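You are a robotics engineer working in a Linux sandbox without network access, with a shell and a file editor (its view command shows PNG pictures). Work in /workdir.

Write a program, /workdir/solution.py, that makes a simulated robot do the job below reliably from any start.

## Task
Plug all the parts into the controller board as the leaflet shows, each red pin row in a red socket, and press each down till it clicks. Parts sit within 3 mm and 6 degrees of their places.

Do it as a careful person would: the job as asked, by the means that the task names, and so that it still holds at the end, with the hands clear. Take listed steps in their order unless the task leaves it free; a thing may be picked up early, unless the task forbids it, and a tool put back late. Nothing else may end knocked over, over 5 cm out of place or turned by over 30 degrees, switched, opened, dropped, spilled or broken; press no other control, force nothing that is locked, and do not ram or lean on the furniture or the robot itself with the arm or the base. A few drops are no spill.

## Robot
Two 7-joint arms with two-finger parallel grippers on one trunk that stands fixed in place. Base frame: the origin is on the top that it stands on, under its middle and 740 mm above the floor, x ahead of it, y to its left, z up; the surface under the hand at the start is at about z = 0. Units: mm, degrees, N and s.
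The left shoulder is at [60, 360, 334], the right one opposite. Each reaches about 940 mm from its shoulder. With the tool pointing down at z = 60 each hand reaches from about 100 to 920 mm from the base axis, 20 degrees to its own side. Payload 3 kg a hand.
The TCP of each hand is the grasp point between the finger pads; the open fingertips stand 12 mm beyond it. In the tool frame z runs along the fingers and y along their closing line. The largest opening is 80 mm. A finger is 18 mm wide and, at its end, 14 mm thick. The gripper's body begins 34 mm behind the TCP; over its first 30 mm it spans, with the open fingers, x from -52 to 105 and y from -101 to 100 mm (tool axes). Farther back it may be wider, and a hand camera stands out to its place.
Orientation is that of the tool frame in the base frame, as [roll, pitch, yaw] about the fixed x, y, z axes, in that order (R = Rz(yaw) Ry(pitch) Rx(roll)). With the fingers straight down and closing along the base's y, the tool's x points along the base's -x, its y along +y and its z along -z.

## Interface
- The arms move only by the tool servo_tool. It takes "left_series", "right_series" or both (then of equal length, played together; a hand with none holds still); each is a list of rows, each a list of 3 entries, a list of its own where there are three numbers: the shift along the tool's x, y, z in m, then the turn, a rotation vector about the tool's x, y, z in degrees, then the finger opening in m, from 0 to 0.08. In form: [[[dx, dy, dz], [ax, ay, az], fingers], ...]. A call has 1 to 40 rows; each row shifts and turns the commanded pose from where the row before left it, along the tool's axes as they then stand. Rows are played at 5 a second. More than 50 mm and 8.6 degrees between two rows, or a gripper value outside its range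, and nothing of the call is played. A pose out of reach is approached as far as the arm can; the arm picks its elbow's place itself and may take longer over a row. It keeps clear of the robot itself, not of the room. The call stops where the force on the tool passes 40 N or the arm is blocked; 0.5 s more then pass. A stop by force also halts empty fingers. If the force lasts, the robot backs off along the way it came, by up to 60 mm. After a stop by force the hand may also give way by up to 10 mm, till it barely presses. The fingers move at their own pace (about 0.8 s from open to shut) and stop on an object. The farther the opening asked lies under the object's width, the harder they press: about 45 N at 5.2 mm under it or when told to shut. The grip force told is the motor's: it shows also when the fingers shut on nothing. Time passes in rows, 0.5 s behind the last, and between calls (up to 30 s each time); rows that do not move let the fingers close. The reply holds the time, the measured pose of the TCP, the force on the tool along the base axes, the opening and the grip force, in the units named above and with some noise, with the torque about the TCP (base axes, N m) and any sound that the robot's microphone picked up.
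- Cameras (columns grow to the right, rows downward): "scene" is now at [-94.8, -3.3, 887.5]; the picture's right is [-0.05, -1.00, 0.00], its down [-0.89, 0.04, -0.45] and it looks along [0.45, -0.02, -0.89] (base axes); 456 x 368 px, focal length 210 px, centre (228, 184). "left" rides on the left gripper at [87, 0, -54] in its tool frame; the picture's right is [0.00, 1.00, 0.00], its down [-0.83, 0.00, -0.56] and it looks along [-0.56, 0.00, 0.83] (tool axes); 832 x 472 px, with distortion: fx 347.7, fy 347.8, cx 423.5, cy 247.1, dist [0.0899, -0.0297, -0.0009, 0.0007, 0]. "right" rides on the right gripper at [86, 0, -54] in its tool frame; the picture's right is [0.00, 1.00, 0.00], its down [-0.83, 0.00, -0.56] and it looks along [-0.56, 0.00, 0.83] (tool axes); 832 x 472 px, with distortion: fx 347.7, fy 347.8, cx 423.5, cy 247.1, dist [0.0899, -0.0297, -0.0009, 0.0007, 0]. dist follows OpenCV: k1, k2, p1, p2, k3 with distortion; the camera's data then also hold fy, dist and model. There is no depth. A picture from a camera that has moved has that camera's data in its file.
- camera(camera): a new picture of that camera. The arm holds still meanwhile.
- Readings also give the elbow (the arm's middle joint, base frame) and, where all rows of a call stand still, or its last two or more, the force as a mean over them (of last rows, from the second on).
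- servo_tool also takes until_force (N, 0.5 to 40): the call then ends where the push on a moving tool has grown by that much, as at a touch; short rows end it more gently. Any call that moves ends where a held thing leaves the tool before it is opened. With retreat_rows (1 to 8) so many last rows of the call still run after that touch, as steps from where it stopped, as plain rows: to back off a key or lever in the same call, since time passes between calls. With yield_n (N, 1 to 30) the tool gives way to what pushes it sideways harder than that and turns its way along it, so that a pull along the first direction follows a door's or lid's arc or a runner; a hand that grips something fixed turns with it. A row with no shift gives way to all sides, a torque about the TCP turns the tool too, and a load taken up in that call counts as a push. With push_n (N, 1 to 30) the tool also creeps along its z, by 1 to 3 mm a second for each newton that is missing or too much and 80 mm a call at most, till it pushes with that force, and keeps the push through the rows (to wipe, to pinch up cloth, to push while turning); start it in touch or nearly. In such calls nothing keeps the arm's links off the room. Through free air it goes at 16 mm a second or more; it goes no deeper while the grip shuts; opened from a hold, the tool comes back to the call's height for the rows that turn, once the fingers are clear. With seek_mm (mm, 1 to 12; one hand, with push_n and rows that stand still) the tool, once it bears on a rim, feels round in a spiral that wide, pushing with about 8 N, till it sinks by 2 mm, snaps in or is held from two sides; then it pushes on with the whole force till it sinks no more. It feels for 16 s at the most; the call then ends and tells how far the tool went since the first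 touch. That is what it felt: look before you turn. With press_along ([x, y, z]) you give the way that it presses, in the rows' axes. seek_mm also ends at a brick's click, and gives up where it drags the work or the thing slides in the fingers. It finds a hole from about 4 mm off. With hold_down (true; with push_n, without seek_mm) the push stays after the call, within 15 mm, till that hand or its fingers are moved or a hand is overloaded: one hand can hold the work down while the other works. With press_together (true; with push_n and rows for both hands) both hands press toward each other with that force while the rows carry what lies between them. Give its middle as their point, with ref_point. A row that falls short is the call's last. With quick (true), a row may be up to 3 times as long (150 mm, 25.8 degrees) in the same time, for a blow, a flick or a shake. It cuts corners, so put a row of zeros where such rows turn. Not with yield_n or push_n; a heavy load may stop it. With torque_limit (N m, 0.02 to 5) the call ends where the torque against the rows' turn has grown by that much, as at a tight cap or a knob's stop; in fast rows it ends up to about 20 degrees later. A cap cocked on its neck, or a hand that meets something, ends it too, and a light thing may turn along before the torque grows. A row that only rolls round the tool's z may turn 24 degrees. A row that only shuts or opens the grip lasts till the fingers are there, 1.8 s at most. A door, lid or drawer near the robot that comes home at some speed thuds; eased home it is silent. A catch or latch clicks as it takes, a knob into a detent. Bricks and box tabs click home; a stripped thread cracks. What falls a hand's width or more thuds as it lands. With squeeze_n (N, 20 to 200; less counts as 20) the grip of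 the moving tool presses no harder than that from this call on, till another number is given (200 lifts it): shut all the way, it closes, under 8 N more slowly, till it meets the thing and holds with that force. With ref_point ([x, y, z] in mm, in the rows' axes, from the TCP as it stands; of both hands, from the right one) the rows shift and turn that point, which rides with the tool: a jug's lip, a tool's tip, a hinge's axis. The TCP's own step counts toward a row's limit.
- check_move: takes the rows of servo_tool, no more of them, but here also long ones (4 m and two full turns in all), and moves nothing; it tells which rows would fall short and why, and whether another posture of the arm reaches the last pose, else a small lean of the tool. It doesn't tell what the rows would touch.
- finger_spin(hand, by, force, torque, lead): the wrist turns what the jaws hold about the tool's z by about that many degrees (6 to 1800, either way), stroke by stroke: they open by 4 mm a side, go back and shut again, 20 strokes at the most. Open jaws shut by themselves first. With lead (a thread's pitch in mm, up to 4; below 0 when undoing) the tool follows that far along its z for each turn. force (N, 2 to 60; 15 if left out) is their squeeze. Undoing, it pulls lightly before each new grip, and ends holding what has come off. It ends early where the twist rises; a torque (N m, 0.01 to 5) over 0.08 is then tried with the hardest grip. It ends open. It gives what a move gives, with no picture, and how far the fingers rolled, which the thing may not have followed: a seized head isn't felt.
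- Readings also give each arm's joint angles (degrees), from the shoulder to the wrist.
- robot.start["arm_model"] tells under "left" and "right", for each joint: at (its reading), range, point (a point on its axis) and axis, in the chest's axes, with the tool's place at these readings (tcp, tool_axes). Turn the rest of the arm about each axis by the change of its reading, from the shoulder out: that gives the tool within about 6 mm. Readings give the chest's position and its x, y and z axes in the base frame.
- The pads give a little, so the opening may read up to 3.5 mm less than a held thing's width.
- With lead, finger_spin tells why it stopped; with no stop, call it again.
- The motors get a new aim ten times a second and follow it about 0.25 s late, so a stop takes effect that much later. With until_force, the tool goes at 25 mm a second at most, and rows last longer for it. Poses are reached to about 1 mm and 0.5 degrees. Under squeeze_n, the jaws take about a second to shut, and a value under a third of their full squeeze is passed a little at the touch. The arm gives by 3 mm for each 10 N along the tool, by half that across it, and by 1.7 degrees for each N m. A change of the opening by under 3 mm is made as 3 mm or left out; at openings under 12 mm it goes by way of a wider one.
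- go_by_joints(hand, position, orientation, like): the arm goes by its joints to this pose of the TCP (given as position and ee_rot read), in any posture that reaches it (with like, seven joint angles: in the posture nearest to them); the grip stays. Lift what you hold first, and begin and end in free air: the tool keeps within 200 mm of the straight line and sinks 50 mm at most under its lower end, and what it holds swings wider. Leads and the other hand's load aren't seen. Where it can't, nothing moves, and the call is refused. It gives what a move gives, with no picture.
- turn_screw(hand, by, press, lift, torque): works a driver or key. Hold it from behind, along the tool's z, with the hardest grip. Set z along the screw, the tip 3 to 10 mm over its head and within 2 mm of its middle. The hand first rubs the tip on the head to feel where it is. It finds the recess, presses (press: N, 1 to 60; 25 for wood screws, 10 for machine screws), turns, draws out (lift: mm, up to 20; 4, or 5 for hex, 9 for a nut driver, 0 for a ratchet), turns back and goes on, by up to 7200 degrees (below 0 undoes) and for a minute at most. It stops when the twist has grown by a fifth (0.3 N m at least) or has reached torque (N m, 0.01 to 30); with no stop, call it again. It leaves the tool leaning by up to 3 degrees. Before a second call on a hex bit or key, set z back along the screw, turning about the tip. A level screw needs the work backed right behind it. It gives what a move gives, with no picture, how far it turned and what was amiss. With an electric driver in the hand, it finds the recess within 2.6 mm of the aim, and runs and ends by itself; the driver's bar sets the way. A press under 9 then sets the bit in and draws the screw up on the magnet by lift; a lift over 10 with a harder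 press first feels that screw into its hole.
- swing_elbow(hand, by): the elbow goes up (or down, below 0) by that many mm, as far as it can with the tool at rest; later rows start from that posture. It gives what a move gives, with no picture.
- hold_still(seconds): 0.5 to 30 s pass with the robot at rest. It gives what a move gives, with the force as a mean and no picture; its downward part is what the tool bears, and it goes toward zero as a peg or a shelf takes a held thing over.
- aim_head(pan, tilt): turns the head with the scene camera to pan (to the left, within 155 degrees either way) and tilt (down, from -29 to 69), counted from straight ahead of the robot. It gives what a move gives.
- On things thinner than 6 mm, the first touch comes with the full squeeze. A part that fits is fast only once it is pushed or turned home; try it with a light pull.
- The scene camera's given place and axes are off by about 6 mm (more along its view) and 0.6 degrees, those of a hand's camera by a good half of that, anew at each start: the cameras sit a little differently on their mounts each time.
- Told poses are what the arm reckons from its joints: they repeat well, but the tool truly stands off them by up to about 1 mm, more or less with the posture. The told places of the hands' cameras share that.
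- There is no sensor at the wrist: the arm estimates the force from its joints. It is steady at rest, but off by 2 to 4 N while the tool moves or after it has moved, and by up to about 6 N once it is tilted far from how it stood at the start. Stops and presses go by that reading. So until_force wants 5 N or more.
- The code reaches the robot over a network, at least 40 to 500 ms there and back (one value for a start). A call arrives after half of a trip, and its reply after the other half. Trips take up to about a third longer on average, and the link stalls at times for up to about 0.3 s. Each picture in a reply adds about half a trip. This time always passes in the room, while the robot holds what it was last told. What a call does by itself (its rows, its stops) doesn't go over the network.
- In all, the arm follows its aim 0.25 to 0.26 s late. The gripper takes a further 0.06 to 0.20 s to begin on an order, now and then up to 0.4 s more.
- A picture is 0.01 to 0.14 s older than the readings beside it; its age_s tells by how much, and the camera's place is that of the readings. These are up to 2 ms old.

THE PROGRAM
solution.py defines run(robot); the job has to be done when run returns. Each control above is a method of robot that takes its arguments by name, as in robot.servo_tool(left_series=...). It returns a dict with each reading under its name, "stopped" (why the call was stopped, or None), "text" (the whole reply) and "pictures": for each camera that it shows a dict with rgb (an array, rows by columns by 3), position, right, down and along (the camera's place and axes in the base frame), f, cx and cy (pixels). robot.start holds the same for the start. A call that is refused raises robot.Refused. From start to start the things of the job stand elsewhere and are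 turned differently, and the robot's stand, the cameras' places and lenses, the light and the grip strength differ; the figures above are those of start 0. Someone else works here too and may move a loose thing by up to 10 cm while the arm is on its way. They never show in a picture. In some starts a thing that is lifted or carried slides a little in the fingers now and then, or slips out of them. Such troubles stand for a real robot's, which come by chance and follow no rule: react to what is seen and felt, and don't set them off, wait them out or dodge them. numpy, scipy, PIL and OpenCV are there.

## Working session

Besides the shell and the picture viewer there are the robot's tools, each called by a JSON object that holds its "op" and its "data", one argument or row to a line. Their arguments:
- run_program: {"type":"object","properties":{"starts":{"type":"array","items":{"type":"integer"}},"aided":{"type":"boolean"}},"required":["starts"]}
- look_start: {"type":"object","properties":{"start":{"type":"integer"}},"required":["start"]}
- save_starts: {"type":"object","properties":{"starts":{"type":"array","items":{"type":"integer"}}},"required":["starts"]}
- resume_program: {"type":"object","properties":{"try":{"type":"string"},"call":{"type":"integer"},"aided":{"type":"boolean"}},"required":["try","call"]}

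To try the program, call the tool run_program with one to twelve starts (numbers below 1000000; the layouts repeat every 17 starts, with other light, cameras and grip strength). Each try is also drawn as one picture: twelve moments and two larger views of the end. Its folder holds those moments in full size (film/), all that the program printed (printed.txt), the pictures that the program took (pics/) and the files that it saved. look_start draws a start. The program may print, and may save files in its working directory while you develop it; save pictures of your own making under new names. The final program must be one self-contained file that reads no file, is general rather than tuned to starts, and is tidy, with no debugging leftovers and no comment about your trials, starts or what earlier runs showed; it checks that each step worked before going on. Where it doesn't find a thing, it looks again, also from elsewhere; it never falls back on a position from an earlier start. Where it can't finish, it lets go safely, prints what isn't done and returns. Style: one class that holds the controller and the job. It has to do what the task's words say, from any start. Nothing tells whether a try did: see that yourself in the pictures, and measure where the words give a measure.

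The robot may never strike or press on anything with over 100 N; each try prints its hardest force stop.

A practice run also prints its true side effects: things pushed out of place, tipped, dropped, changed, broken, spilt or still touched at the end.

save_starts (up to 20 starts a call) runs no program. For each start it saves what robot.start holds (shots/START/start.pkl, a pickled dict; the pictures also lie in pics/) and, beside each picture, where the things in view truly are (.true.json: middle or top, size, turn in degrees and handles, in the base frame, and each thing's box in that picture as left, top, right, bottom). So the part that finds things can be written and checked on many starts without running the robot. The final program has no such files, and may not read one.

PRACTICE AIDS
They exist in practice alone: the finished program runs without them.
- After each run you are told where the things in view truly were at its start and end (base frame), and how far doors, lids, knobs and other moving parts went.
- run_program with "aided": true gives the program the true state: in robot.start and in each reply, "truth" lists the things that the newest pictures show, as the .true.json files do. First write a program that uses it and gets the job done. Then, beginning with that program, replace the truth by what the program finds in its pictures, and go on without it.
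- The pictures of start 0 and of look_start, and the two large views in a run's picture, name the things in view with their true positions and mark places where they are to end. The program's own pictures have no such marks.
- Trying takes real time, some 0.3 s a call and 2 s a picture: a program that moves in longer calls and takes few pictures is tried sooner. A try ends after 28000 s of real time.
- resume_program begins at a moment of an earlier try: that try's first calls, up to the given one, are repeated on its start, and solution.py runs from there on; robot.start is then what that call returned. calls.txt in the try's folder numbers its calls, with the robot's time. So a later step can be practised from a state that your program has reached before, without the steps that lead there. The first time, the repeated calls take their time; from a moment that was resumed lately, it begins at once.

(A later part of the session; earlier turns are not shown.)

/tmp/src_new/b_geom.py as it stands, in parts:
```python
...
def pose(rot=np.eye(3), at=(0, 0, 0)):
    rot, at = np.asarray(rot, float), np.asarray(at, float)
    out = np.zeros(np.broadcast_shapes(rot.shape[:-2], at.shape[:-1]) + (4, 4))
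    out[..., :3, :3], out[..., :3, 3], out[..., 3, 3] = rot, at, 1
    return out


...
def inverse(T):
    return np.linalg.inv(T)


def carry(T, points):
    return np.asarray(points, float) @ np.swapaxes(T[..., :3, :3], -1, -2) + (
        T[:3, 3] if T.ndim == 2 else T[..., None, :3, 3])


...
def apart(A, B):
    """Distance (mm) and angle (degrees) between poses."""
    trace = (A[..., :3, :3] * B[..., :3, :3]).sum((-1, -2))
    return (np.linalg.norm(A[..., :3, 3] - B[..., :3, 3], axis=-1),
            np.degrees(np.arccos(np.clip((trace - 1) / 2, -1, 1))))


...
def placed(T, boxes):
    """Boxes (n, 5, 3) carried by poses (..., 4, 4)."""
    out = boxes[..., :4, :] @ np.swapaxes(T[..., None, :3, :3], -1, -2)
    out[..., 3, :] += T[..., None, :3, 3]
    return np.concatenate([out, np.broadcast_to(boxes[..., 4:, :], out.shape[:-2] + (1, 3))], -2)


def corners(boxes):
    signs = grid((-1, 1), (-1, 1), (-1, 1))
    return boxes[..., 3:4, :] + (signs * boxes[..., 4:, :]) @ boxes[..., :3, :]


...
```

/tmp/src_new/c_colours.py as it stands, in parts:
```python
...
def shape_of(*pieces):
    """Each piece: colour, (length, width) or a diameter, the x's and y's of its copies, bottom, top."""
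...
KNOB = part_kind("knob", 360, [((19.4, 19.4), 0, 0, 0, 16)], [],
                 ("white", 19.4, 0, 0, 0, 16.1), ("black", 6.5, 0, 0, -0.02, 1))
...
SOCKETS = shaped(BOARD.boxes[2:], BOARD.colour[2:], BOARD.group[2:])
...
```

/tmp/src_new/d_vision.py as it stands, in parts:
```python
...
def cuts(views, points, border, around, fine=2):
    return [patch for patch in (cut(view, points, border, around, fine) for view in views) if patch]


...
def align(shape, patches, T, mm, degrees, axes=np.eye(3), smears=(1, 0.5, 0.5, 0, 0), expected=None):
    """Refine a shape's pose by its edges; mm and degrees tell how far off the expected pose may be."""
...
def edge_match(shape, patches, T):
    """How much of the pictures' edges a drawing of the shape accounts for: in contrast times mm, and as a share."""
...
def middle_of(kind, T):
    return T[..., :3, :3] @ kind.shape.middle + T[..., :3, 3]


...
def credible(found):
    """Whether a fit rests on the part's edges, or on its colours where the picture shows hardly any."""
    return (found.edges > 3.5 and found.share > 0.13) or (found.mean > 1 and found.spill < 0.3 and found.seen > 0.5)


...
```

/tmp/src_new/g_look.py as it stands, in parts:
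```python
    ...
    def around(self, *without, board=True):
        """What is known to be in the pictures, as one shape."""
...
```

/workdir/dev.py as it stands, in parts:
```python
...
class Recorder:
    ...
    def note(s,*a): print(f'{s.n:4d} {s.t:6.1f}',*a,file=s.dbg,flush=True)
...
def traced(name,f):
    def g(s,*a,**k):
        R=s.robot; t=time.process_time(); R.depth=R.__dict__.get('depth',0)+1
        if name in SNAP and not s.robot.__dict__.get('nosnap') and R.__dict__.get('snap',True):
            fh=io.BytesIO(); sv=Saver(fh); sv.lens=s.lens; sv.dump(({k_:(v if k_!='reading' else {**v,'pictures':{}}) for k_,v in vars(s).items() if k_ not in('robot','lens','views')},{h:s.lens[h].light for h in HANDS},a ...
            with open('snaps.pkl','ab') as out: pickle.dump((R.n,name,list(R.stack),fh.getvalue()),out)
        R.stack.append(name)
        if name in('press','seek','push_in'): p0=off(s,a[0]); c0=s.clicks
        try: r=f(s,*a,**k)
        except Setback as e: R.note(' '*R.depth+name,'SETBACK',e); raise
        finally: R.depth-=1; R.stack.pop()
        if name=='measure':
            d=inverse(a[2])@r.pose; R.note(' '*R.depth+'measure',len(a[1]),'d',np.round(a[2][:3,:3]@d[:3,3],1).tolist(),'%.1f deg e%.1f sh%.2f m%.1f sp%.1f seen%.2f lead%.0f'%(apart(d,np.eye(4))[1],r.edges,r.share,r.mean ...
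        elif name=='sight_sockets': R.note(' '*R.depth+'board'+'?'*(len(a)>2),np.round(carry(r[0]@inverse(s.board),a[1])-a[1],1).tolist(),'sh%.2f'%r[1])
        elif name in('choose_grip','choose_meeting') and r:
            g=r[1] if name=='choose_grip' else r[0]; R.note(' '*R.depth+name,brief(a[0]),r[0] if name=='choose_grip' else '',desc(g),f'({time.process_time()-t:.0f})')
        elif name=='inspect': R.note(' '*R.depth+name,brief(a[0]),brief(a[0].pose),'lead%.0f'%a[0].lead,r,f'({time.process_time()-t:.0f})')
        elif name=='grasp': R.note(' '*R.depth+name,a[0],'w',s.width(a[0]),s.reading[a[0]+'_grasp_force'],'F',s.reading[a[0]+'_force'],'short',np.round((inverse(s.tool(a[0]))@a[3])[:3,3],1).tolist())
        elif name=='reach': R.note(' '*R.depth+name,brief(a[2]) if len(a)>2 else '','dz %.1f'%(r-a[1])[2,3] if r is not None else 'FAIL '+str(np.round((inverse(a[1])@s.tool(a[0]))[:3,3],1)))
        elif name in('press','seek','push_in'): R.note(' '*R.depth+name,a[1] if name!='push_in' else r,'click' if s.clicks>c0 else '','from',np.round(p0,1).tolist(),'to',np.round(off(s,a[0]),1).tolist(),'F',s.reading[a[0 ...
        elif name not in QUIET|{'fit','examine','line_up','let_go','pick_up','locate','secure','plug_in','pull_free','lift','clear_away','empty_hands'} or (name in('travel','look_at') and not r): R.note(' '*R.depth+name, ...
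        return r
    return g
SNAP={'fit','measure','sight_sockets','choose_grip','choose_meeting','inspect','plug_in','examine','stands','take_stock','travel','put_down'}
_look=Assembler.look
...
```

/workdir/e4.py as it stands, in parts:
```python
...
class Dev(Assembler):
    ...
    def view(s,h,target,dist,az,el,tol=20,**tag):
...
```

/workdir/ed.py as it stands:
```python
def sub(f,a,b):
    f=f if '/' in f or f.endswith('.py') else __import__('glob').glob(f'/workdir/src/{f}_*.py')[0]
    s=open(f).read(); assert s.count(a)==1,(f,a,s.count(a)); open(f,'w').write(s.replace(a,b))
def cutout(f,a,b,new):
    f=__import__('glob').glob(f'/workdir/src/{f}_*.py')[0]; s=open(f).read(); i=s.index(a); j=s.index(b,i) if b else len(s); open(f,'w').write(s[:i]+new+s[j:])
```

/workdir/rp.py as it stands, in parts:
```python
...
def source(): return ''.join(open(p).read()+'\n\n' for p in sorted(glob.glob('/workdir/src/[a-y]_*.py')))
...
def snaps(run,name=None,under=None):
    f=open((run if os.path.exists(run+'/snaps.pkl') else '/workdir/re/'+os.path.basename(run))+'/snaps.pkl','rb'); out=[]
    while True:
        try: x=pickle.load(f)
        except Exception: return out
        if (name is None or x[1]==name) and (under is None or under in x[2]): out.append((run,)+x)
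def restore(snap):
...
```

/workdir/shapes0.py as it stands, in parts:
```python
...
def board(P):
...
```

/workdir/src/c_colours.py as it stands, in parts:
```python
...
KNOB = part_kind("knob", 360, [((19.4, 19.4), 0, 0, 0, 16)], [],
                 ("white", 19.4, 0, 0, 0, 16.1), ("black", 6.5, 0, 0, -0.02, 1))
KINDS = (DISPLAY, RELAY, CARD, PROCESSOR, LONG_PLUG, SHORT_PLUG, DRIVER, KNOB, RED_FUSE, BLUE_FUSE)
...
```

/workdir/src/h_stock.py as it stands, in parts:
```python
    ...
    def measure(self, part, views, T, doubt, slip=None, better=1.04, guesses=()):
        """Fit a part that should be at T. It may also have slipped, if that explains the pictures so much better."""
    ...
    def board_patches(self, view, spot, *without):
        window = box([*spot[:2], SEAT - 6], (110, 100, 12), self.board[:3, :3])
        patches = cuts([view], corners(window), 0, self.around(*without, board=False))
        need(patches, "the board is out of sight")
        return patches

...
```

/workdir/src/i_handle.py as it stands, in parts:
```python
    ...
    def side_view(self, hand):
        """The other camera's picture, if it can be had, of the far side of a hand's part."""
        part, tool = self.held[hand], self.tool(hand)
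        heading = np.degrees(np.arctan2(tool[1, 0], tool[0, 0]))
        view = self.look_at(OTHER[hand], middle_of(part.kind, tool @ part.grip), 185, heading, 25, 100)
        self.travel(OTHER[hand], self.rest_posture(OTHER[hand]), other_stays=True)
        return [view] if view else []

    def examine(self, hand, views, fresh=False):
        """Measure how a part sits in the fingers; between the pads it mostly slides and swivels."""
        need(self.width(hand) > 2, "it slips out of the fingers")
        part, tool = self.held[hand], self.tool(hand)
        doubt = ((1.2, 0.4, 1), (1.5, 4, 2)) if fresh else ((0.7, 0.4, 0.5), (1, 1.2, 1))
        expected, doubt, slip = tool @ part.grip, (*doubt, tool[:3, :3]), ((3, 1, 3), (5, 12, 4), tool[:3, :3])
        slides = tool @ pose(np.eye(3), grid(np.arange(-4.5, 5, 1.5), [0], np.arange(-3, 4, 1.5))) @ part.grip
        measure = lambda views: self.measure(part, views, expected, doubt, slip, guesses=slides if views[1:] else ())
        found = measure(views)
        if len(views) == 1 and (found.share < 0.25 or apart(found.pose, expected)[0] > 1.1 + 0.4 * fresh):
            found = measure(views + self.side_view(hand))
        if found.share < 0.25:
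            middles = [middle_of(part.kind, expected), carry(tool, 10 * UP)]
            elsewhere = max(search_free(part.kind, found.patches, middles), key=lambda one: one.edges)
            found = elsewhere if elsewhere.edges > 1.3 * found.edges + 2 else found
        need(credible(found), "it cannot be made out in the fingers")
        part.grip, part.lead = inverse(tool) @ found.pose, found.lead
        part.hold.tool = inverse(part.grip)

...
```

View /tmp/a.png

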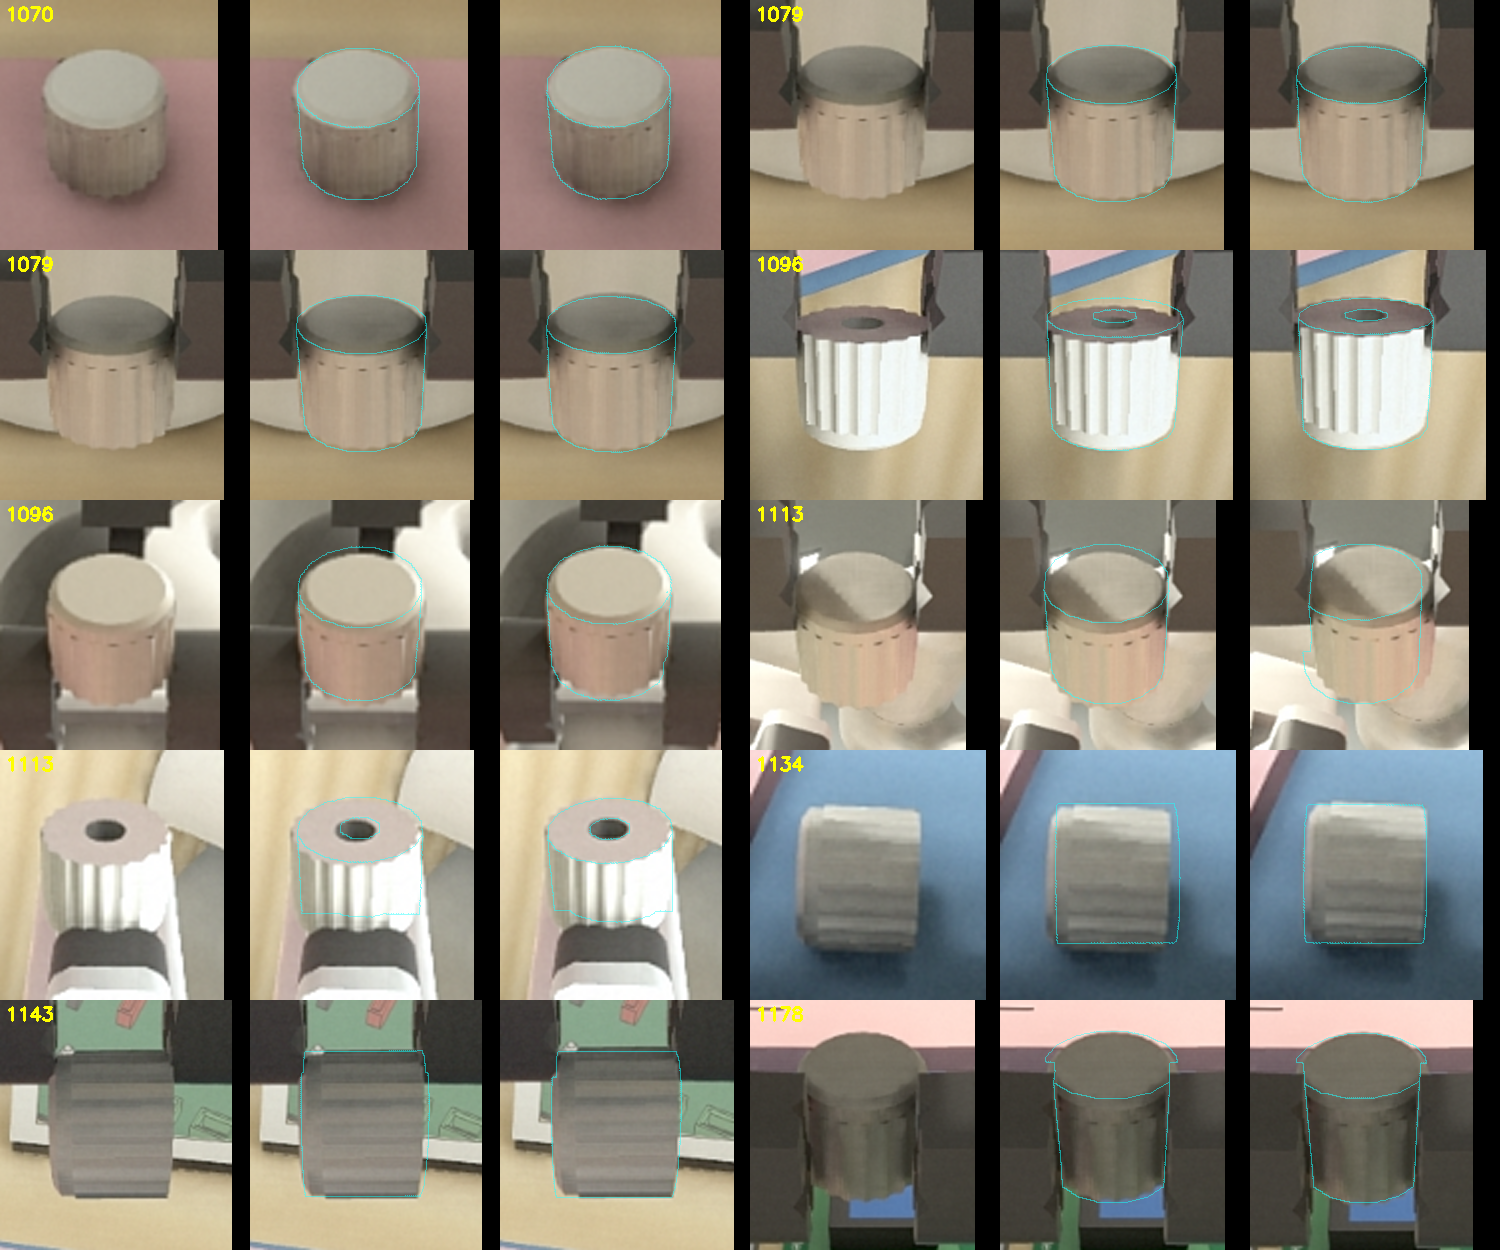

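```bash
cd /workdir; export OMP_NUM_THREADS=1 OPENBLAS_NUM_THREADS=1; cat > t65.py <<'EOF'
# fit the knob's shape
from rp import *
exec(source())
D=[]
for run in sorted(glob.glob('runs/020_start6[1-7]')):
    for x in snaps(run,'measure'):
        if x[1]<600: continue
        s,a,k=restore(x)
        if a[0].kind.name!='knob': continue
        where=x[3][-1]
        if (where=='stands' and len(a[1])>=2) or where=='pick_up' or (where=='examine' and x[3][-2]=='fit' and len(a[1])==1):
            P=cuts(a[1],corners(placed(a[2],KNOB.hull)),8,s.around(a[0])); D.append((where,P,a[2]))
print([d[0][:2]+str(len(d[1])) for d in D])
def shape(p): return shape_of(("white",p[0],0,0,0,p[3]),("white",p[1],0,0,p[3],p[4]),("white",p[2],0,0,p[4],p[5]),("black",6.5,0,0,-.02,1))
def score(S,show=False):
    e=[];d=[]
    for w,P,T in D:
        F=align(S,P,T,(1,1,.5) if w!='stands' else (2,2,1),1.5,smears=np.array([1,.6,.3,0,0])*P[0].scale); e.append(edge_match(S,P,F)[1]); d.append(P[0].view.pose[:3,2]@(F-T)[:3,3])
    if show: print(np.round(e,2),np.round(d,1))
    return np.mean(e)
print('old',score(KNOB.shape,1))
p=np.array([19.4,18.8,17.6,12.8,15.2,16.]); best=score(shape(p),1); print(best)
for step in (.5,.25):
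    for i in range(6):
        for sg in(-1,1):
            while True:
                q=p.copy(); q[i]+=sg*step; v=score(shape(q))
                if v>best+.001: p,best=q,v
                else: break
    print(p,best,flush=True)
score(shape(p),1)
EOF
timeout 560 python3 t65.py
```

```text
['pi1', 'ex1', 'ex1', 'st2', 'st3', 'pi1', 'ex1', 'st3', 'pi1', 'ex1', 'st3', 'pi1', 'ex1', 'st3', 'pi1', 'ex1', 'ex1', 'pi1', 'ex1', 'st2', 'st3', 'st2', 'pi1', 'ex1', 'st3', 'pi1', 'ex1', 'st3']
[ 0.34  0.24  0.24  0.6   0.44  0.21  0.12  0.57  0.13  0.1   0.69  0.11
  0.1   0.65  0.37  0.19  0.19 -0.17  0.24  0.49  0.02  0.23  0.17  0.08
  0.64  0.27  0.1   0.58] [-0.   0.3  0.3  0.4  0.2 -0.3  0.   0.6 -0.1  0.2  0.  -0.1  0.3  0.3
  0.1  0.1  0.1 -0.2 -0.3  0.3  0.   0.1 -0.3  0.2 -0.1 -0.2  0.3  0.2]
old 0.28372351031122645
[ 0.49  0.26  0.26  0.64  0.51  0.3   0.09  0.61  0.18  0.16  0.68  0.19
  0.12  0.69  0.46  0.23  0.23 -0.12  0.24  0.48  0.22  0.48  0.2   0.08
  0.66  0.27  0.11  0.65] [ 0.  -0.1 -0.1 -0.3 -0.3 -0.2 -0.   0.1 -0.1  0.1 -0.5 -0.1  0.1 -0.5
  0.2 -0.  -0.  -0.1 -0.5 -0.  -0.1 -0.4 -0.3  0.1 -0.6 -0.   0.1 -0.3]
0.3344021321496083
[19.4 18.8 18.1 13.3 15.2 16. ] 0.33983271450259284
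[19.4  19.05 18.1  13.3  15.2  16.25] 0.34437736422281484
[ 0.49  0.3   0.3   0.63  0.52  0.3   0.13  0.62  0.19  0.18  0.71  0.2
  0.17  0.71  0.44  0.22  0.22 -0.13  0.22  0.49  0.19  0.43  0.2   0.14
  0.68  0.28  0.17  0.66] [ 0.  -0.  -0.  -0.2 -0.2 -0.2 -0.   0.1 -0.1  0.2 -0.4 -0.1  0.2 -0.4
  0.2  0.   0.  -0.1 -0.6  0.1 -0.1 -0.4 -0.3  0.1 -0.5 -0.   0.2 -0.2]
```

```bash
cd /workdir; export OMP_NUM_THREADS=1 OPENBLAS_NUM_THREADS=1; cat > /tmp/e.py <<'EOF'
import sys; sys.path.insert(0,'/workdir')
from ed import *
sub('c','''                 ("white", 19.4, 0, 0, 0, 16.1), ("black", 6.5, 0, 0, -0.02, 1))''','''                 ("white", 19.4, 0, 0, 0, 13.3), ("white", 19, 0, 0, 13.3, 15.2), ("white", 18.1, 0, 0, 15.2, 16.2),
                 ("black", 6.5, 0, 0, -0.02, 1))''')
sub('i','''        measure = lambda views: self.measure(part, views, expected, doubt, slip, guesses=slides if views[1:] else ())
        found = measure(views)
        if len(views) == 1 and (found.share < 0.25 or apart(found.pose, expected)[0] > 1.1 + 0.4 * fresh):
            found = measure(views + self.side_view(hand))
''','''        found = self.measure(part, views, expected, doubt, slip, guesses=slides if views[1:] else ())
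        if len(views) == 1 and (found.share < 0.25 or apart(found.pose, expected)[0] > 1.1 + 0.4 * fresh):
            side = self.side_view(hand)
            found = self.measure(part, views + side, expected, doubt, slip, 1.04 if side else 1.25, slides)
''')
EOF
python3 /tmp/e.py; cat > t66.py <<'EOF'
from rp import *
exec(source())
for run in sorted(glob.glob('runs/020_start6[1-7]')):
    last=None
    for x in snaps(run,'measure'):
        if x[1]<600 or x[3][-1]!='examine': continue
        s,a,k=restore(x)
        if a[0].kind.name!='knob' or x[1]-(last or 0)<2: continue
        last=x[1]; T=a[2]; ax=a[4][2]; o=[]
        for b in(9,1.04):
            f=s.measure(*a[:5],b); o+=[np.round(ax.T@(middle_of(KNOB,f.pose)-middle_of(KNOB,T)),1),'e%.1f sh%.2f'%(f.edges,f.share),int(credible(f))]
        print(run[-2:],x[1],x[3][-2][:7],len(a[1]),*o)
EOF
python3 t66.py
```

```text
61 921 fit 1 [-0.6 -0.  -0.1] e10.2 sh0.29 1 [-0.6 -0.  -0.1] e10.2 sh0.29 1
61 925 plug_in 1 [-0.5  0.1 -0.2] e8.1 sh0.22 1 [-0.4  0.2 -0.1] e9.2 sh0.25 1
61 943 push_in 1 [-0.7  0.4 -0.5] e3.9 sh0.20 1 [-0.7  0.4 -0.5] e3.9 sh0.20 1
62 948 fit 1 [-0.7  0.2 -0.1] e7.3 sh0.19 1 [-0.7  0.2 -0.1] e7.3 sh0.19 1
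62 952 fit 2 [-0.2  0.2 -0.4] e9.3 sh0.29 1 [-0.2  0.2 -0.4] e9.3 sh0.29 1
62 955 plug_in 1 [-0.6  0.2 -0.1] e13.1 sh0.27 1 [-0.6  0.2 -0.1] e13.1 sh0.27 1
62 959 plug_in 2 [-0.7  0.1 -0. ] e10.1 sh0.30 1 [-0.7  0.1 -0. ] e10.1 sh0.30 1
63 862 fit 1 [-0.7  0.3 -0.1] e5.4 sh0.15 1 [-0.7  0.3 -0.1] e5.4 sh0.15 1
63 866 fit 2 [-0.7  0.3 -0.1] e9.4 sh0.30 1 [-0.7  0.3 -0.1] e9.4 sh0.30 1
63 869 plug_in 1 [-0.5  0.1 -0.2] e14.8 sh0.30 1 [-0.5  0.1 -0.2] e14.8 sh0.30 1
64 780 fit 1 [-0.8  0.3 -0.2] e6.1 sh0.19 1 [-0.8  0.3 -0.2] e6.1 sh0.19 1
64 784 fit 2 [-0.8  0.3 -0.2] e8.7 sh0.30 1 [-0.8  0.3 -0.2] e8.7 sh0.30 1
64 787 plug_in 1 [-0.5 -0.  -0. ] e11.4 sh0.30 1 [-0.5 -0.  -0. ] e11.4 sh0.30 1
65 1079 fit 1 [-0.3  0.1  0.3] e5.0 sh0.14 1 [-0.3  0.1  0.3] e5.0 sh0.14 1
65 1086 hand_ov 2 [-0.2 -0.2 -0.6] e22.8 sh0.36 1 [-0.2 -0.2 -0.6] e22.8 sh0.36 1
65 1096 hand_ov 2 [-1.9 -0.3  2.4] e20.3 sh0.30 1 [-2.5 -0.3  3. ] e22.9 sh0.34 1
65 1103 hand_ov 2 [ 1.3 -0.4 -0.9] e9.9 sh0.16 1 [ 1.7 -0.6 -1.2] e10.6 sh0.17 1
65 1113 hand_ov 2 [-0.1  0.1  0.2] e8.0 sh0.17 1 [-0.1  1.5  0.6] e10.0 sh0.20 1
65 1143 fit 1 [-0.1  0.1  0.6] e10.5 sh0.26 1 [-0.1  0.1  0.6] e10.5 sh0.26 1
65 1153 hand_ov 2 [ 0.2 -0.4  1.7] e18.7 sh0.37 1 [ 0.2 -0.4  1.7] e18.7 sh0.37 1
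65 1164 hand_ov 2 [ 0.   0.1 -0.1] e15.7 sh0.31 1 [ 0.   0.1 -0.1] e15.7 sh0.31 1
65 1174 hand_ov 2 [0.2 0.  0. ] e25.5 sh0.44 1 [0.2 0.  0. ] e25.5 sh0.44 1
65 1178 plug_in 1 [-0.2  0.1  0. ] e13.7 sh0.38 1 [-2.9  0.   1.5] e15.4 sh0.45 1
65 1201 push_in 1 [-0.3 -0.2  0.7] e0.3 sh0.05 0 [-0.3 -0.2  0.7] e0.3 sh0.05 0
66 842 fit 1 [-0.9  0.  -0.4] e8.3 sh0.20 1 [-0.9  0.  -0.4] e8.3 sh0.20 1
66 846 fit 2 [-0.9 -0.  -0.3] e11.0 sh0.31 1 [-0.9 -0.  -0.3] e11.0 sh0.31 1
66 849 plug_in 1 [-0.5 -0.1 -0.1] e16.4 sh0.32 1 [-0.5 -0.1 -0.1] e16.4 sh0.32 1
67 946 fit 1 [-0.8  0.1 -0.3] e9.5 sh0.21 1 [-0.8  0.1 -0.3] e9.5 sh0.21 1
67 950 fit 2 [-0.4  0.2 -0.5] e10.5 sh0.30 1 [-0.4  0.2 -0.5] e10.5 sh0.30 1
67 953 plug_in 1 [-0.6  0.1 -0.1] e17.6 sh0.30 1 [-0.6  0.1 -0.1] e17.6 sh0.30 1
```

```bash
cd /workdir; for f in runs/020_start6[1-7]/dbg.txt runs/018*/dbg.txt runs/017_start4[24]/dbg.txt; do awk -v r=${f:14:2} '/FIT 13/{on=1} /FIT ([0-9]|1[0-2]) /{on=0} on&&/ (press|seek|push_in) /{$2="";print r,$0}' $f; done | sed 's/  */ /g' | grep -v "push_in True click" | cut -c1-120
```

```text
61 935 press 15 from [-0.4, 0.2, 3.6] to [-0.6, 0.0, 2.0] F [1.7, 6.3, -0.2]
61 941 press 35 from [-0.6, 0.0, 2.0] to [-0.6, -0.2, 0.6] F [1.3, 6.8, -0.4]
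61 944 push_in True from [-0.6, -0.0, 45.2] to [-0.6, -0.2, 0.6] F [1.1, 6.9, -0.2]
61 957 press 35 click from [0.3, -0.0, 17.6] to [0.6, 0.3, 16.4] F [-0.5, -1.2, 1.5]
62 966 press 15 click from [-0.0, 0.1, 1.5] to [0.1, 0.1, 0.2] F [0.4, -0.1, 1.0]
63 881 press 15 from [-0.4, 0.5, 3.4] to [-0.3, 0.2, 1.7] F [3.5, 2.7, 2.7]
63 884 press 35 click from [-0.3, 0.2, 1.7] to [-0.1, -0.0, -0.1] F [3.1, 0.1, 0.9]
64 797 press 15 click from [-0.1, 0.5, 2.0] to [0.7, 0.5, -0.2] F [0.5, 0.8, -3.1]
65 1189 press 15 from [0.2, 0.0, 1.8] to [0.6, -0.3, 0.3] F [-1.0, -0.9, 0.1]
65 1199 press 35 from [0.6, -0.3, 0.3] to [2.0, -0.1, -4.8] F [-1.7, -3.9, 2.1]
65 1202 push_in True from [-2.0, -1.2, 43.7] to [1.6, 0.1, -4.7] F [-1.8, -3.4, 2.5]
65 1214 press 35 click from [0.6, 0.3, 18.1] to [0.9, 0.3, 16.9] F [-2.1, -0.2, 1.6]
66 858 press 15 from [0.7, 0.8, 11.9] to [-0.2, -0.4, 11.5] F [1.1, 0.6, 0.6]
66 859 seek 1.5 from [-0.2, -0.4, 11.5] to [-0.5, 0.1, 1.5] F [1.0, 1.1, 8.2]
66 861 press 35 click from [-0.5, 0.1, 1.5] to [-0.6, -0.0, 0.4] F [1.8, -1.7, 2.4]
67 966 press 15 from [-0.8, 0.2, 9.5] to [0.0, 0.4, 1.7] F [3.9, 2.7, 2.4]
67 969 press 35 click from [0.0, 0.4, 1.7] to [0.5, 0.3, -0.0] F [4.1, 0.6, -1.4]
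53 1125 press 15 from [-0.5, 0.4, 2.3] to [0.3, -0.1, 1.6] F [1.8, 1.7, 0.7]
53 hardest of b
53 1129 press 35 click from [0.3, -0.1, 1.6] to [0.1, -0.2, -0.5] F [3.1, 0.2, 0.3]
53 1166 press 35 from [-0.4, 0.7, 12.7] to [0.3, 0.8, 12.4] F [2.1, 2.1, 3.0]
42 1065 press 15 from [-0.1, 0.4, 8.2] to [0.0, 0.4, 0.9] F [-0.3, 0.8, 3.0]
42 1068 press 35 click from [0.0, 0.4, 0.9] to [-0.1, 0.6, -0.8] F [0.6, 0.2, 1.0]
42 1068 push_in click from [-0.2, 0.3, 12.9] to [-0.1, 0.6, -0.8] F [0.6, 0.2, 1.0]
44 949 press 15 from [-0.5, 0.2, 2.0] to [-0.2, 0.4, 1.5] F [-0.5, 0.8, 5.5]
44 952 press 35 click from [-0.2, 0.4, 1.5] to [0.5, 0.4, -0.4] F [-0.6, -0.7, 3.0]
44 952 push_in click from [-0.3, 0.0, 14.0] to [0.5, 0.4, -0.4] F [-0.6, -0.7, 3.0]
```

```bash
cd /workdir; export OMP_NUM_THREADS=1 OPENBLAS_NUM_THREADS=1; cat > /tmp/e.py <<'EOF'
import sys; sys.path.insert(0,'/workdir')
from ed import *
sub('dev.py',"""        elif name=='sight_sockets': R.note(' '*R.depth+'board'+'?'*(len(a)>2),np.round(carry(r[0]@inverse(s.board),a[1])-a[1],1).tolist(),'sh%.2f'%r[1])
""","""        elif name=='sight_sockets': R.note(' '*R.depth+'board',np.round(carry(s.board@inverse(B0),a[1])-a[1],1).tolist(),'sh%.2f'%edge_match(SOCKETS,s.board_patches(*a),s.board)[1])
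        elif name=='track_board':
            if R.stack[-1]!='sight_sockets' or a[2]>3: R.note(' '*R.depth+'track',a[2],np.round(carry(r@inverse(B0),a[1])-a[1],1).tolist())
""")
sub('dev.py',"        R.stack.append(name)\n","        R.stack.append(name); B0=s.board\n")
sub('dev.py',"QUIET={","QUIET={'plugged','board_patches',")
sub('dev.py',"SNAP={'fit',","SNAP={'fit','track_board',")
EOF
python3 /tmp/e.py; cat e8.py; cat src/f_motion.py
```

```text
# practice of recoveries: lets go of parts over the board, and pulls at one seated part
LIMIT,GIVEUP=2000,5
DROP=0.5
class Dev(Assembler):
    def fit(s,step):
        if s.reading['time']>LIMIT: raise TimeoutError('dev limit')
        s.robot.note('FIT',STEPS.index(step),step[0].name)
        s.robot.count[step]=s.robot.count.get(step,0)+1
        return Assembler.fit(s,step)
    def open_steps(s): return [x for x in Assembler.open_steps(s) if s.robot.count.get(x,0)<GIVEUP]
    def push_in(s,hand,step,twin,goal,leeway):
        R=s.robot
        if step not in R.seen:
            R.seen.add(step)
            if R.rnd.random()<DROP*(.5 if step[0] is DRIVER else 1):
                d=R.rnd.normal(0,16,2); s.glide(hand,shift(*d,R.rnd.uniform(0,25))@s.aim[hand],until_force=9); R.note('DROPTEST',step[0].name,d.round())
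                s.fingers(hand,min(80,s.width(hand)+12)); s.glide(hand,rest=3); s.glide(hand,shift(z=30)@s.aim[hand]); s.fingers(hand,0)
                raise Setback('dev drop')
        r=Assembler.push_in(s,hand,step,twin,goal,leeway)
        if r and step==R.pull and s.held[hand].fast:
            R.pull=None; R.note('PULLTEST'); s.lift(hand); return False
        return r
def run(robot):
    R=Recorder(robot); R.count={}; R.seen=set(); R.rnd=np.random.default_rng(int(abs(robot.start['pictures']['left']['f']*1e4))%100000); R.pull=STEPS[R.rnd.integers(0,10)]; s=Dev(R)
    try: s.finish(s.assemble())
    except Exception: traceback.print_exc(file=R.dbg); R.dbg.flush(); print(traceback.format_exc()[-200:])
    print(round(s.reading['time']),s.clicks,round(time.process_time()),[STEPS.index(x) for x in Assembler.open_steps(s)],list(R.count.values()))
HANDS = ("left", "right")
OTHER = {"left": "right", "right": "left"}
SIDE = {"left": 1, "right": -1}


class Assembler:
    """Drives the two arms and plugs the kit's parts into the controller board."""

    def __init__(self, robot):
        self.robot = robot
        self.reading = robot.start
        self.arms = {hand: read_arm(robot.start, hand) for hand in HANDS}
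        self.stand, self.barred = stand_boxes(self.arms, 70, 18), stand_boxes(self.arms, 102, 40)
        self.aim = {hand: self.tool(hand) for hand in HANDS}
        self.asked = {hand: robot.start[hand + "_width"] for hand in HANDS}
        self.held = dict.fromkeys(HANDS)
        self.lens = {hand: read_lens(robot.start["pictures"][hand]) for hand in HANDS}
        self.mount = {hand: inverse(self.tool(hand)) @ told_pose(robot.start["pictures"][hand]) for hand in HANDS}
        self.board = self.mat = self.leaflet = None
        self.clutter = np.zeros((0, 5, 3))
        self.parts, self.empty = [], []
        self.clicks = 0
        self.random = np.random.default_rng(0)

    # ----- readings and plain moves -----

    def tool(self, hand):
        rot = Rotation.from_euler("xyz", self.reading[hand + "_ee_rot"], degrees=True).as_matrix()
        return pose(rot, self.reading[hand + "_position"])

    def joints(self, hand):
        return np.array(self.reading[hand + "_joint angles"], float)

    def width(self, hand):
        return self.reading[hand + "_width"]

    def force(self, hand):
        return np.array(self.reading[hand + "_force"], float)

    def listen(self, reply):
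        self.clicks += bool(re.search(r"heard:.*(snap|click)", reply["text"]))
        return reply

    def moved(self, hand, reply, goal):
        """Take in the reply to a move; tells whether the tool got to the goal, give or take its load."""
        self.reading = self.listen(reply)
        slack = 5 + 0.4 * np.linalg.norm(self.force(hand))
        arrived = not reply["stopped"] and apart(self.tool(hand), goal)[0] < slack
        self.aim[hand] = goal if arrived else self.tool(hand)
        need("left the tool" not in (reply["stopped"] or ""), "it slips out of the fingers")
        return arrived

    def glide(self, hand, *stations, pace=25.0, rest=0, **options):
        """Lead the tool in straight lines through the poses; tells whether it got there."""
        rows, here, fingers = [], self.aim[hand], float(np.clip(self.asked[hand], 0, 80)) / 1000
        for there in stations:
            way, spin = there[:3, 3] - here[:3, 3], untwist(inverse(here) @ there)[3:]
            count = int(max(np.linalg.norm(way) / pace, np.degrees(np.linalg.norm(spin)) / 7)) + 1
            for _ in range(count):
                step = here[:3, :3].T @ way / count
                here = here @ twist(np.r_[step, spin / count])
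                rows.append(([(step / 1000).tolist(), np.degrees(spin / count).tolist(), fingers], here))
        rows += [([[0, 0, 0], [0, 0, 0], fingers], here)] * rest
        for first in range(0, len(rows), 40):
            series, poses = zip(*rows[first:first + 40])
            if not self.moved(hand, self.robot.servo_tool(**{hand + "_series": list(series)}, **options), poses[-1]):
                return False
        return True

    def fingers(self, hand, opening):
        self.asked[hand] = opening
        self.glide(hand, rest=1)

    def swing(self, hand, q):
        """Move by the joints to a posture; where the robot declines, in shorter moves."""
        goal = arm_shape(self.arms[hand], q[None])[0][0]
        try:
            reply = self.robot.go_by_joints(
                hand=hand, position=goal[:3, 3].tolist(), like=q.tolist(),
                orientation=Rotation.from_matrix(goal[:3, :3]).as_euler("xyz", degrees=True).tolist())
        except self.robot.Refused:
            if np.abs(q - self.joints(hand)).max() < 20:
                return self.glide(hand, goal, pace=15)
            way = np.linspace(self.joints(hand), q, 4)[1:]
            return all(self.swing(hand, p) and np.abs(p - self.joints(hand))[3:].max() < 12 for p in way)
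        return self.moved(hand, reply, goal)

    # ----- room to move -----

    def load(self, hand, opening=None):
        """The boxes that ride with a tool, in its frame."""
        boxes = hand_boxes(self.width(hand) if opening is None else opening)
        part = self.held[hand]
        return boxes if part is None else np.vstack([boxes, placed(part.grip, part.kind.hull)])

    def spacing(self, hand, q, load, other):
        """The gap (mm) that each of the postures q (n, 7) leaves to the other arm in its posture `other`."""
        tools, balls = arm_shape(self.arms[hand], q)
        other_tool, other_balls = arm_shape(self.arms[OTHER[hand]], other[None])
        boxes, other_boxes = placed(tools, load), placed(other_tool, self.load(OTHER[hand]))
        spans = np.linalg.norm(balls[:, :, None] - other_balls[:, None], axis=-1) - ARM_RADII
        gaps = [spans, point_gaps(balls, other_boxes), point_gaps(other_balls, boxes)]
        links = np.min([(gap.min(-1) - ARM_RADII).min(-1) for gap in gaps], 0)
        return np.minimum(links - 12, box_gaps(boxes, other_boxes, 50).min(-1))

    def room(self, hand, q, load, scenery, other=None):
        """The least gap that each of the postures leaves; the other arm is at rest unless told otherwise."""
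        tools, balls = arm_shape(self.arms[hand], q)
        boxes = placed(tools, load)
        own = [0, 1, 2, 3, 6, 7]
        gaps = [box_gaps(boxes, np.vstack([scenery, self.barred])),
                (point_gaps(balls[:, 2:], scenery).min(-1) - ARM_RADII[2:]) / 2,
                point_gaps(balls[:, 8:], self.stand).min(-1) - ARM_RADII[8:],
                point_gaps(balls[:, own], boxes).min(-1) - ARM_RADII[own]]
        other = self.rest_posture(OTHER[hand]) if other is None else other
        return np.min([gap.min(-1) for gap in gaps] + [self.spacing(hand, q, load, other)], 0)

    def postures(self, hand, tools, load, scenery, gap, other=None):
        """The best posture for each tool pose, and its cost (infinite where there is none)."""
        arm = self.arms[hand]
        q, index = solve_arm(arm, tools)
        cost = awkwardness(arm, q) + np.abs(q - self.joints(hand)).max(-1) / 45
        best, least = np.zeros((len(tools), 7)), np.full(len(tools), np.inf)
        for _ in range(4):
            order = np.lexsort((cost, index))
            tried = order[np.unique(index[order], return_index=True)[1]]
            tried = tried[np.isfinite(cost[tried])]
            if not len(tried):
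                break
            free = self.room(hand, q[tried], load, scenery, other) >= gap
            best[index[tried[free]]], least[index[tried[free]]] = q[tried[free]], cost[tried[free]]
            last = np.zeros((len(tools), 7))
            last[index[tried]] = q[tried]
            cost[np.isfinite(least[index]) | (np.abs(q - last[index]).max(-1) < 15)] = np.inf
        return best, least

    def route(self, hand, goal):
        """Postures to pass on the way to the goal, so that each swing between them is clear."""
        arm, load, scenery = self.arms[hand], self.load(hand), self.scenery()
        start, other = self.joints(hand), self.joints(OTHER[hand])

        def clear(a, b):
            share = np.linspace(0, 1, int(np.abs(b - a).max() / 2) + 4)[:, None]
            q = a + share * (b - a)
            at = arm_shape(arm, q)[0][:, :3, 3]
            if (np.linalg.norm(at - at[0] - share * (at[-1] - at[0]), axis=1).max() > 170
                    or at[:, 2].min() < min(at[0, 2], at[-1, 2]) - 40):
                return False
            gaps = self.room(hand, q, load, scenery, other)
            ends = np.linalg.norm(at - at[[0, -1], None], axis=-1) * 0.15 + gaps[[0, -1], None] - 2
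            return (gaps >= np.minimum(ends.min(0), 14)).all()

        if clear(start, goal):
            return [goal]
        nodes = [start, goal]
        for end in (start, goal):
            T = arm_shape(arm, end[None])[0][0]
            for away in (shift(z=60) @ T, shift(z=150) @ T, shift(-40, 0, 260) @ T, T @ shift(z=-70),
                         shift(0, 120 * SIDE[hand], 80) @ T):
                path = follow(arm, end, away)
                nodes += [] if path is None else [path[-1]]
            nodes.append(np.r_[self.rest_posture(hand)[:6], end[6]])
        nodes.append((start + goal) / 2)
        blocked, passed = set(), set()
        for attempt in range(3):
            q = np.array(nodes)
            free = self.room(hand, q, load, scenery, other) > 5
            free[:2] = True
            times = np.abs(q[:, None] - q).max(-1) / 45 + 1.2
            while True:
                graph = times * (free[:, None] & free)
                for a, b in blocked:
                    graph[a, b] = graph[b, a] = 0
                before = dijkstra(graph, indices=0, return_predecessors=True)[1]
                if before[1] < 0 or len(blocked) > 120 * (attempt + 1):
                    break
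                chain = [1]
                while chain[0]:
                    chain.insert(0, before[chain[0]])
                for leg in zip(chain, chain[1:]):
                    if leg not in passed:
                        (passed if clear(*q[list(leg)]) else blocked).add(leg)
                        if leg in blocked:
                            break
                else:
                    return list(q[chain[1:]])
            share = self.random.random((25, 1))
            extra = start + share * (goal - start) + self.random.normal(0, 25, (25, 7)) - [0, 20, 0, 0, 0, 0, 0]
            nodes += list(np.clip(extra, arm.range[:, 0] + 12, arm.range[:, 1] - 12))
        return None

    def rest_posture(self, hand):
        """Drawn up and back over the arm's own side, with the wrist's roll left as it is."""
        walls = NOTHING.boxes if self.mat is None else placed(self.mat, FENCES[2:])
        outward = np.clip((point_gaps(self.arms[hand].shoulder[None], walls).min() - 165) / 6, 0, 12)
        return np.array([-outward, -45, 0, 125, 0, 85, self.joints(hand)[6].clip(-170, 90)])

    def travel(self, hand, goal, other_stays=False):
        """Take the arm to a posture, after sending the other arm out of the way if need be."""
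        other = OTHER[hand]
        if np.abs(goal - self.joints(hand)).max() < 0.3:
            return True
        for attempt in range(int(other_stays), 3):
            fits = attempt or self.spacing(hand, goal[None], self.load(hand), self.joints(other))[0] > 40
            way = self.route(hand, goal) if fits else None
            if way is not None and all(self.swing(hand, q) for q in way):
                return True
            if attempt == 0:
                self.travel(other, self.rest_posture(other), other_stays=True)
            elif attempt == 1 and self.tool(hand)[2, 3] < 200:
                self.glide(hand, shift(z=70) @ self.aim[hand], pace=5, until_force=12)
        return False

    def stances(self, hand, starts, ends, load):
        """Postures at the tool poses `starts` from which it can go straight on to `ends`, and their costs."""
        arm, scenery = self.arms[hand], self.scenery()
        q, cost = self.postures(hand, starts, load, scenery, 4)
        for k in np.nonzero(np.isfinite(cost))[0]:
            path = follow(arm, q[k], ends[k])
            free = path is not None and self.room(hand, path[-1:], PALM[-1:], scenery)[0] > 3
            cost[k] = cost[k] + awkwardness(arm, path[-1]) if free else np.inf
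        return q, cost
```

```bash
cd /workdir; grep -E "inspect .* False|has been moved" runs/020_start6[1-7]/dbg.txt runs/017*/dbg.txt runs/018*/dbg.txt | grep -v "pick_up SETBACK" | sed 's/  */ /g; s/runs.//; s/.dbg.txt//' | cut -c1-120
```

```text
020_start62: 318 578.2 inspect card reader <[464.3, -349.7, 10.8] z[0.25, -0.37, 0.9] y123> lead0 False (5)
017_start41:1059 1998.4 inspect red fuse <[369.0, -160.3, 44.6] z[0.17, -0.01, 0.99] y-94> lead0 False (11)
017_start41:1071 2023.4 inspect red fuse <[372.6, -132.5, 38.1] z[-0.01, -0.53, -0.85] y92> lead0 False (11)
017_start41:1083 2048.3 inspect red fuse <[372.5, -143.1, 21.8] z[-0.01, 0.66, 0.75] y-90> lead0 False (7)
017_start41:1095 2069.8 inspect red fuse <[500.0, -5.4, 2.2] z[-0.99, -0.1, 0.05] y-175> lead0 False (8)
017_start42: 506 756.1 fit SETBACK it has been moved
017_start44: 887 1423.8 fit SETBACK it has been moved
017_start44: 901 1448.2 fit SETBACK it has been moved
017_start46: 350 615.7 inspect processor <[154.7, 282.2, 9.1] z[0.97, -0.26, 0.0] y-105> lead1434 False (9)
017_start46: 362 637.2 inspect processor <[229.9, 337.2, 7.7] z[0.0, 0.0, -1.0] y-1> lead0 False (7)
017_start46: 416 757.5 inspect processor <[225.4, 217.1, 7.6] z[0.0, -0.0, -1.0] y89> lead0 False (12)
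017_start46: 430 791.0 inspect processor <[213.0, -121.3, 36.2] z[0.46, -0.69, 0.56] y-81> lead0 False (11)
017_start46: 486 918.6 inspect processor <[226.7, -176.5, 7.8] z[-0.0, -0.0, -1.0] y-91> lead0 False (12)
017_start46: 580 1139.3 inspect processor <[225.3, 231.6, 7.5] z[0.0, -0.0, -1.0] y90> lead0 False (12)
017_start46: 592 1165.6 inspect processor <[135.0, 271.5, 9.2] z[0.74, -0.67, 0.04] y-132> lead0 False (8)
017_start46: 605 1190.2 inspect processor <[264.9, 336.2, 7.5] z[0.0, 0.0, -1.0] y1> lead0 False (8)
017_start49: 240 452.1 inspect stepper driver <[401.5, 337.6, 16.1] z[-0.0, -0.01, 1.0] y-90> lead0 False (8)
017_start49: 330 680.3 fit SETBACK it has been moved
017_start49: 342 698.6 inspect stepper driver <[447.5, 384.0, 8.7] z[0.5, -0.83, -0.25] y120> lead136 False (4)
017_start52: 368 680.1 inspect card reader <[575.0, -160.4, 11.7] z[-0.02, -0.95, 0.31] y179> lead0 False (8)
017_start52: 433 814.7 inspect card reader <[586.4, -159.8, 11.7] z[0.06, -0.95, 0.3] y-176> lead0 False (9)
017_start52: 453 850.5 inspect card reader <[538.4, -162.4, 11.7] z[-0.2, -0.98, 0.08] y165> lead0 False (8)
018_start55: 299 573.8 inspect stepper driver <[225.8, -31.8, 4.9] z[-0.62, 0.11, 0.78] y21> lead0 False (10)
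018_start55: 315 609.6 inspect stepper driver <[246.6, -110.9, 6.2] z[0.01, -0.64, 0.77] y-1> lead0 False (6)
018_start58: 304 505.2 fit SETBACK it has been moved
018_start58: 321 532.8 inspect stepper driver <[310.2, 428.0, 11.3] z[0.33, -0.89, -0.33] y-160> lead130 False (6)
018_start60: 781 1257.6 fit SETBACK it has been moved
018_start60: 793 1272.2 inspect blue fuse <[482.5, 1.8, 2.6] z[-0.87, -0.48, 0.06] y-154> lead0 False (5)
018_start60: 981 1614.9 inspect blue fuse <[299.5, -47.9, 22.2] z[-0.28, 0.09, -0.95] y179> lead0 False (6)
018_start60: 995 1638.7 inspect blue fuse <[298.8, -52.6, 19.0] z[0.0, -0.0, 1.0] y-180> lead0 False (6)
018_start60:1009 1663.7 inspect blue fuse <[298.9, -54.7, 19.0] z[0.0, 0.0, 1.0] y-180> lead0 False (6)
018_start60:1021 1681.7 inspect blue fuse <[299.1, -55.5, 31.3] z[-0.01, -0.0, -1.0] y-0> lead0 False (6)
```

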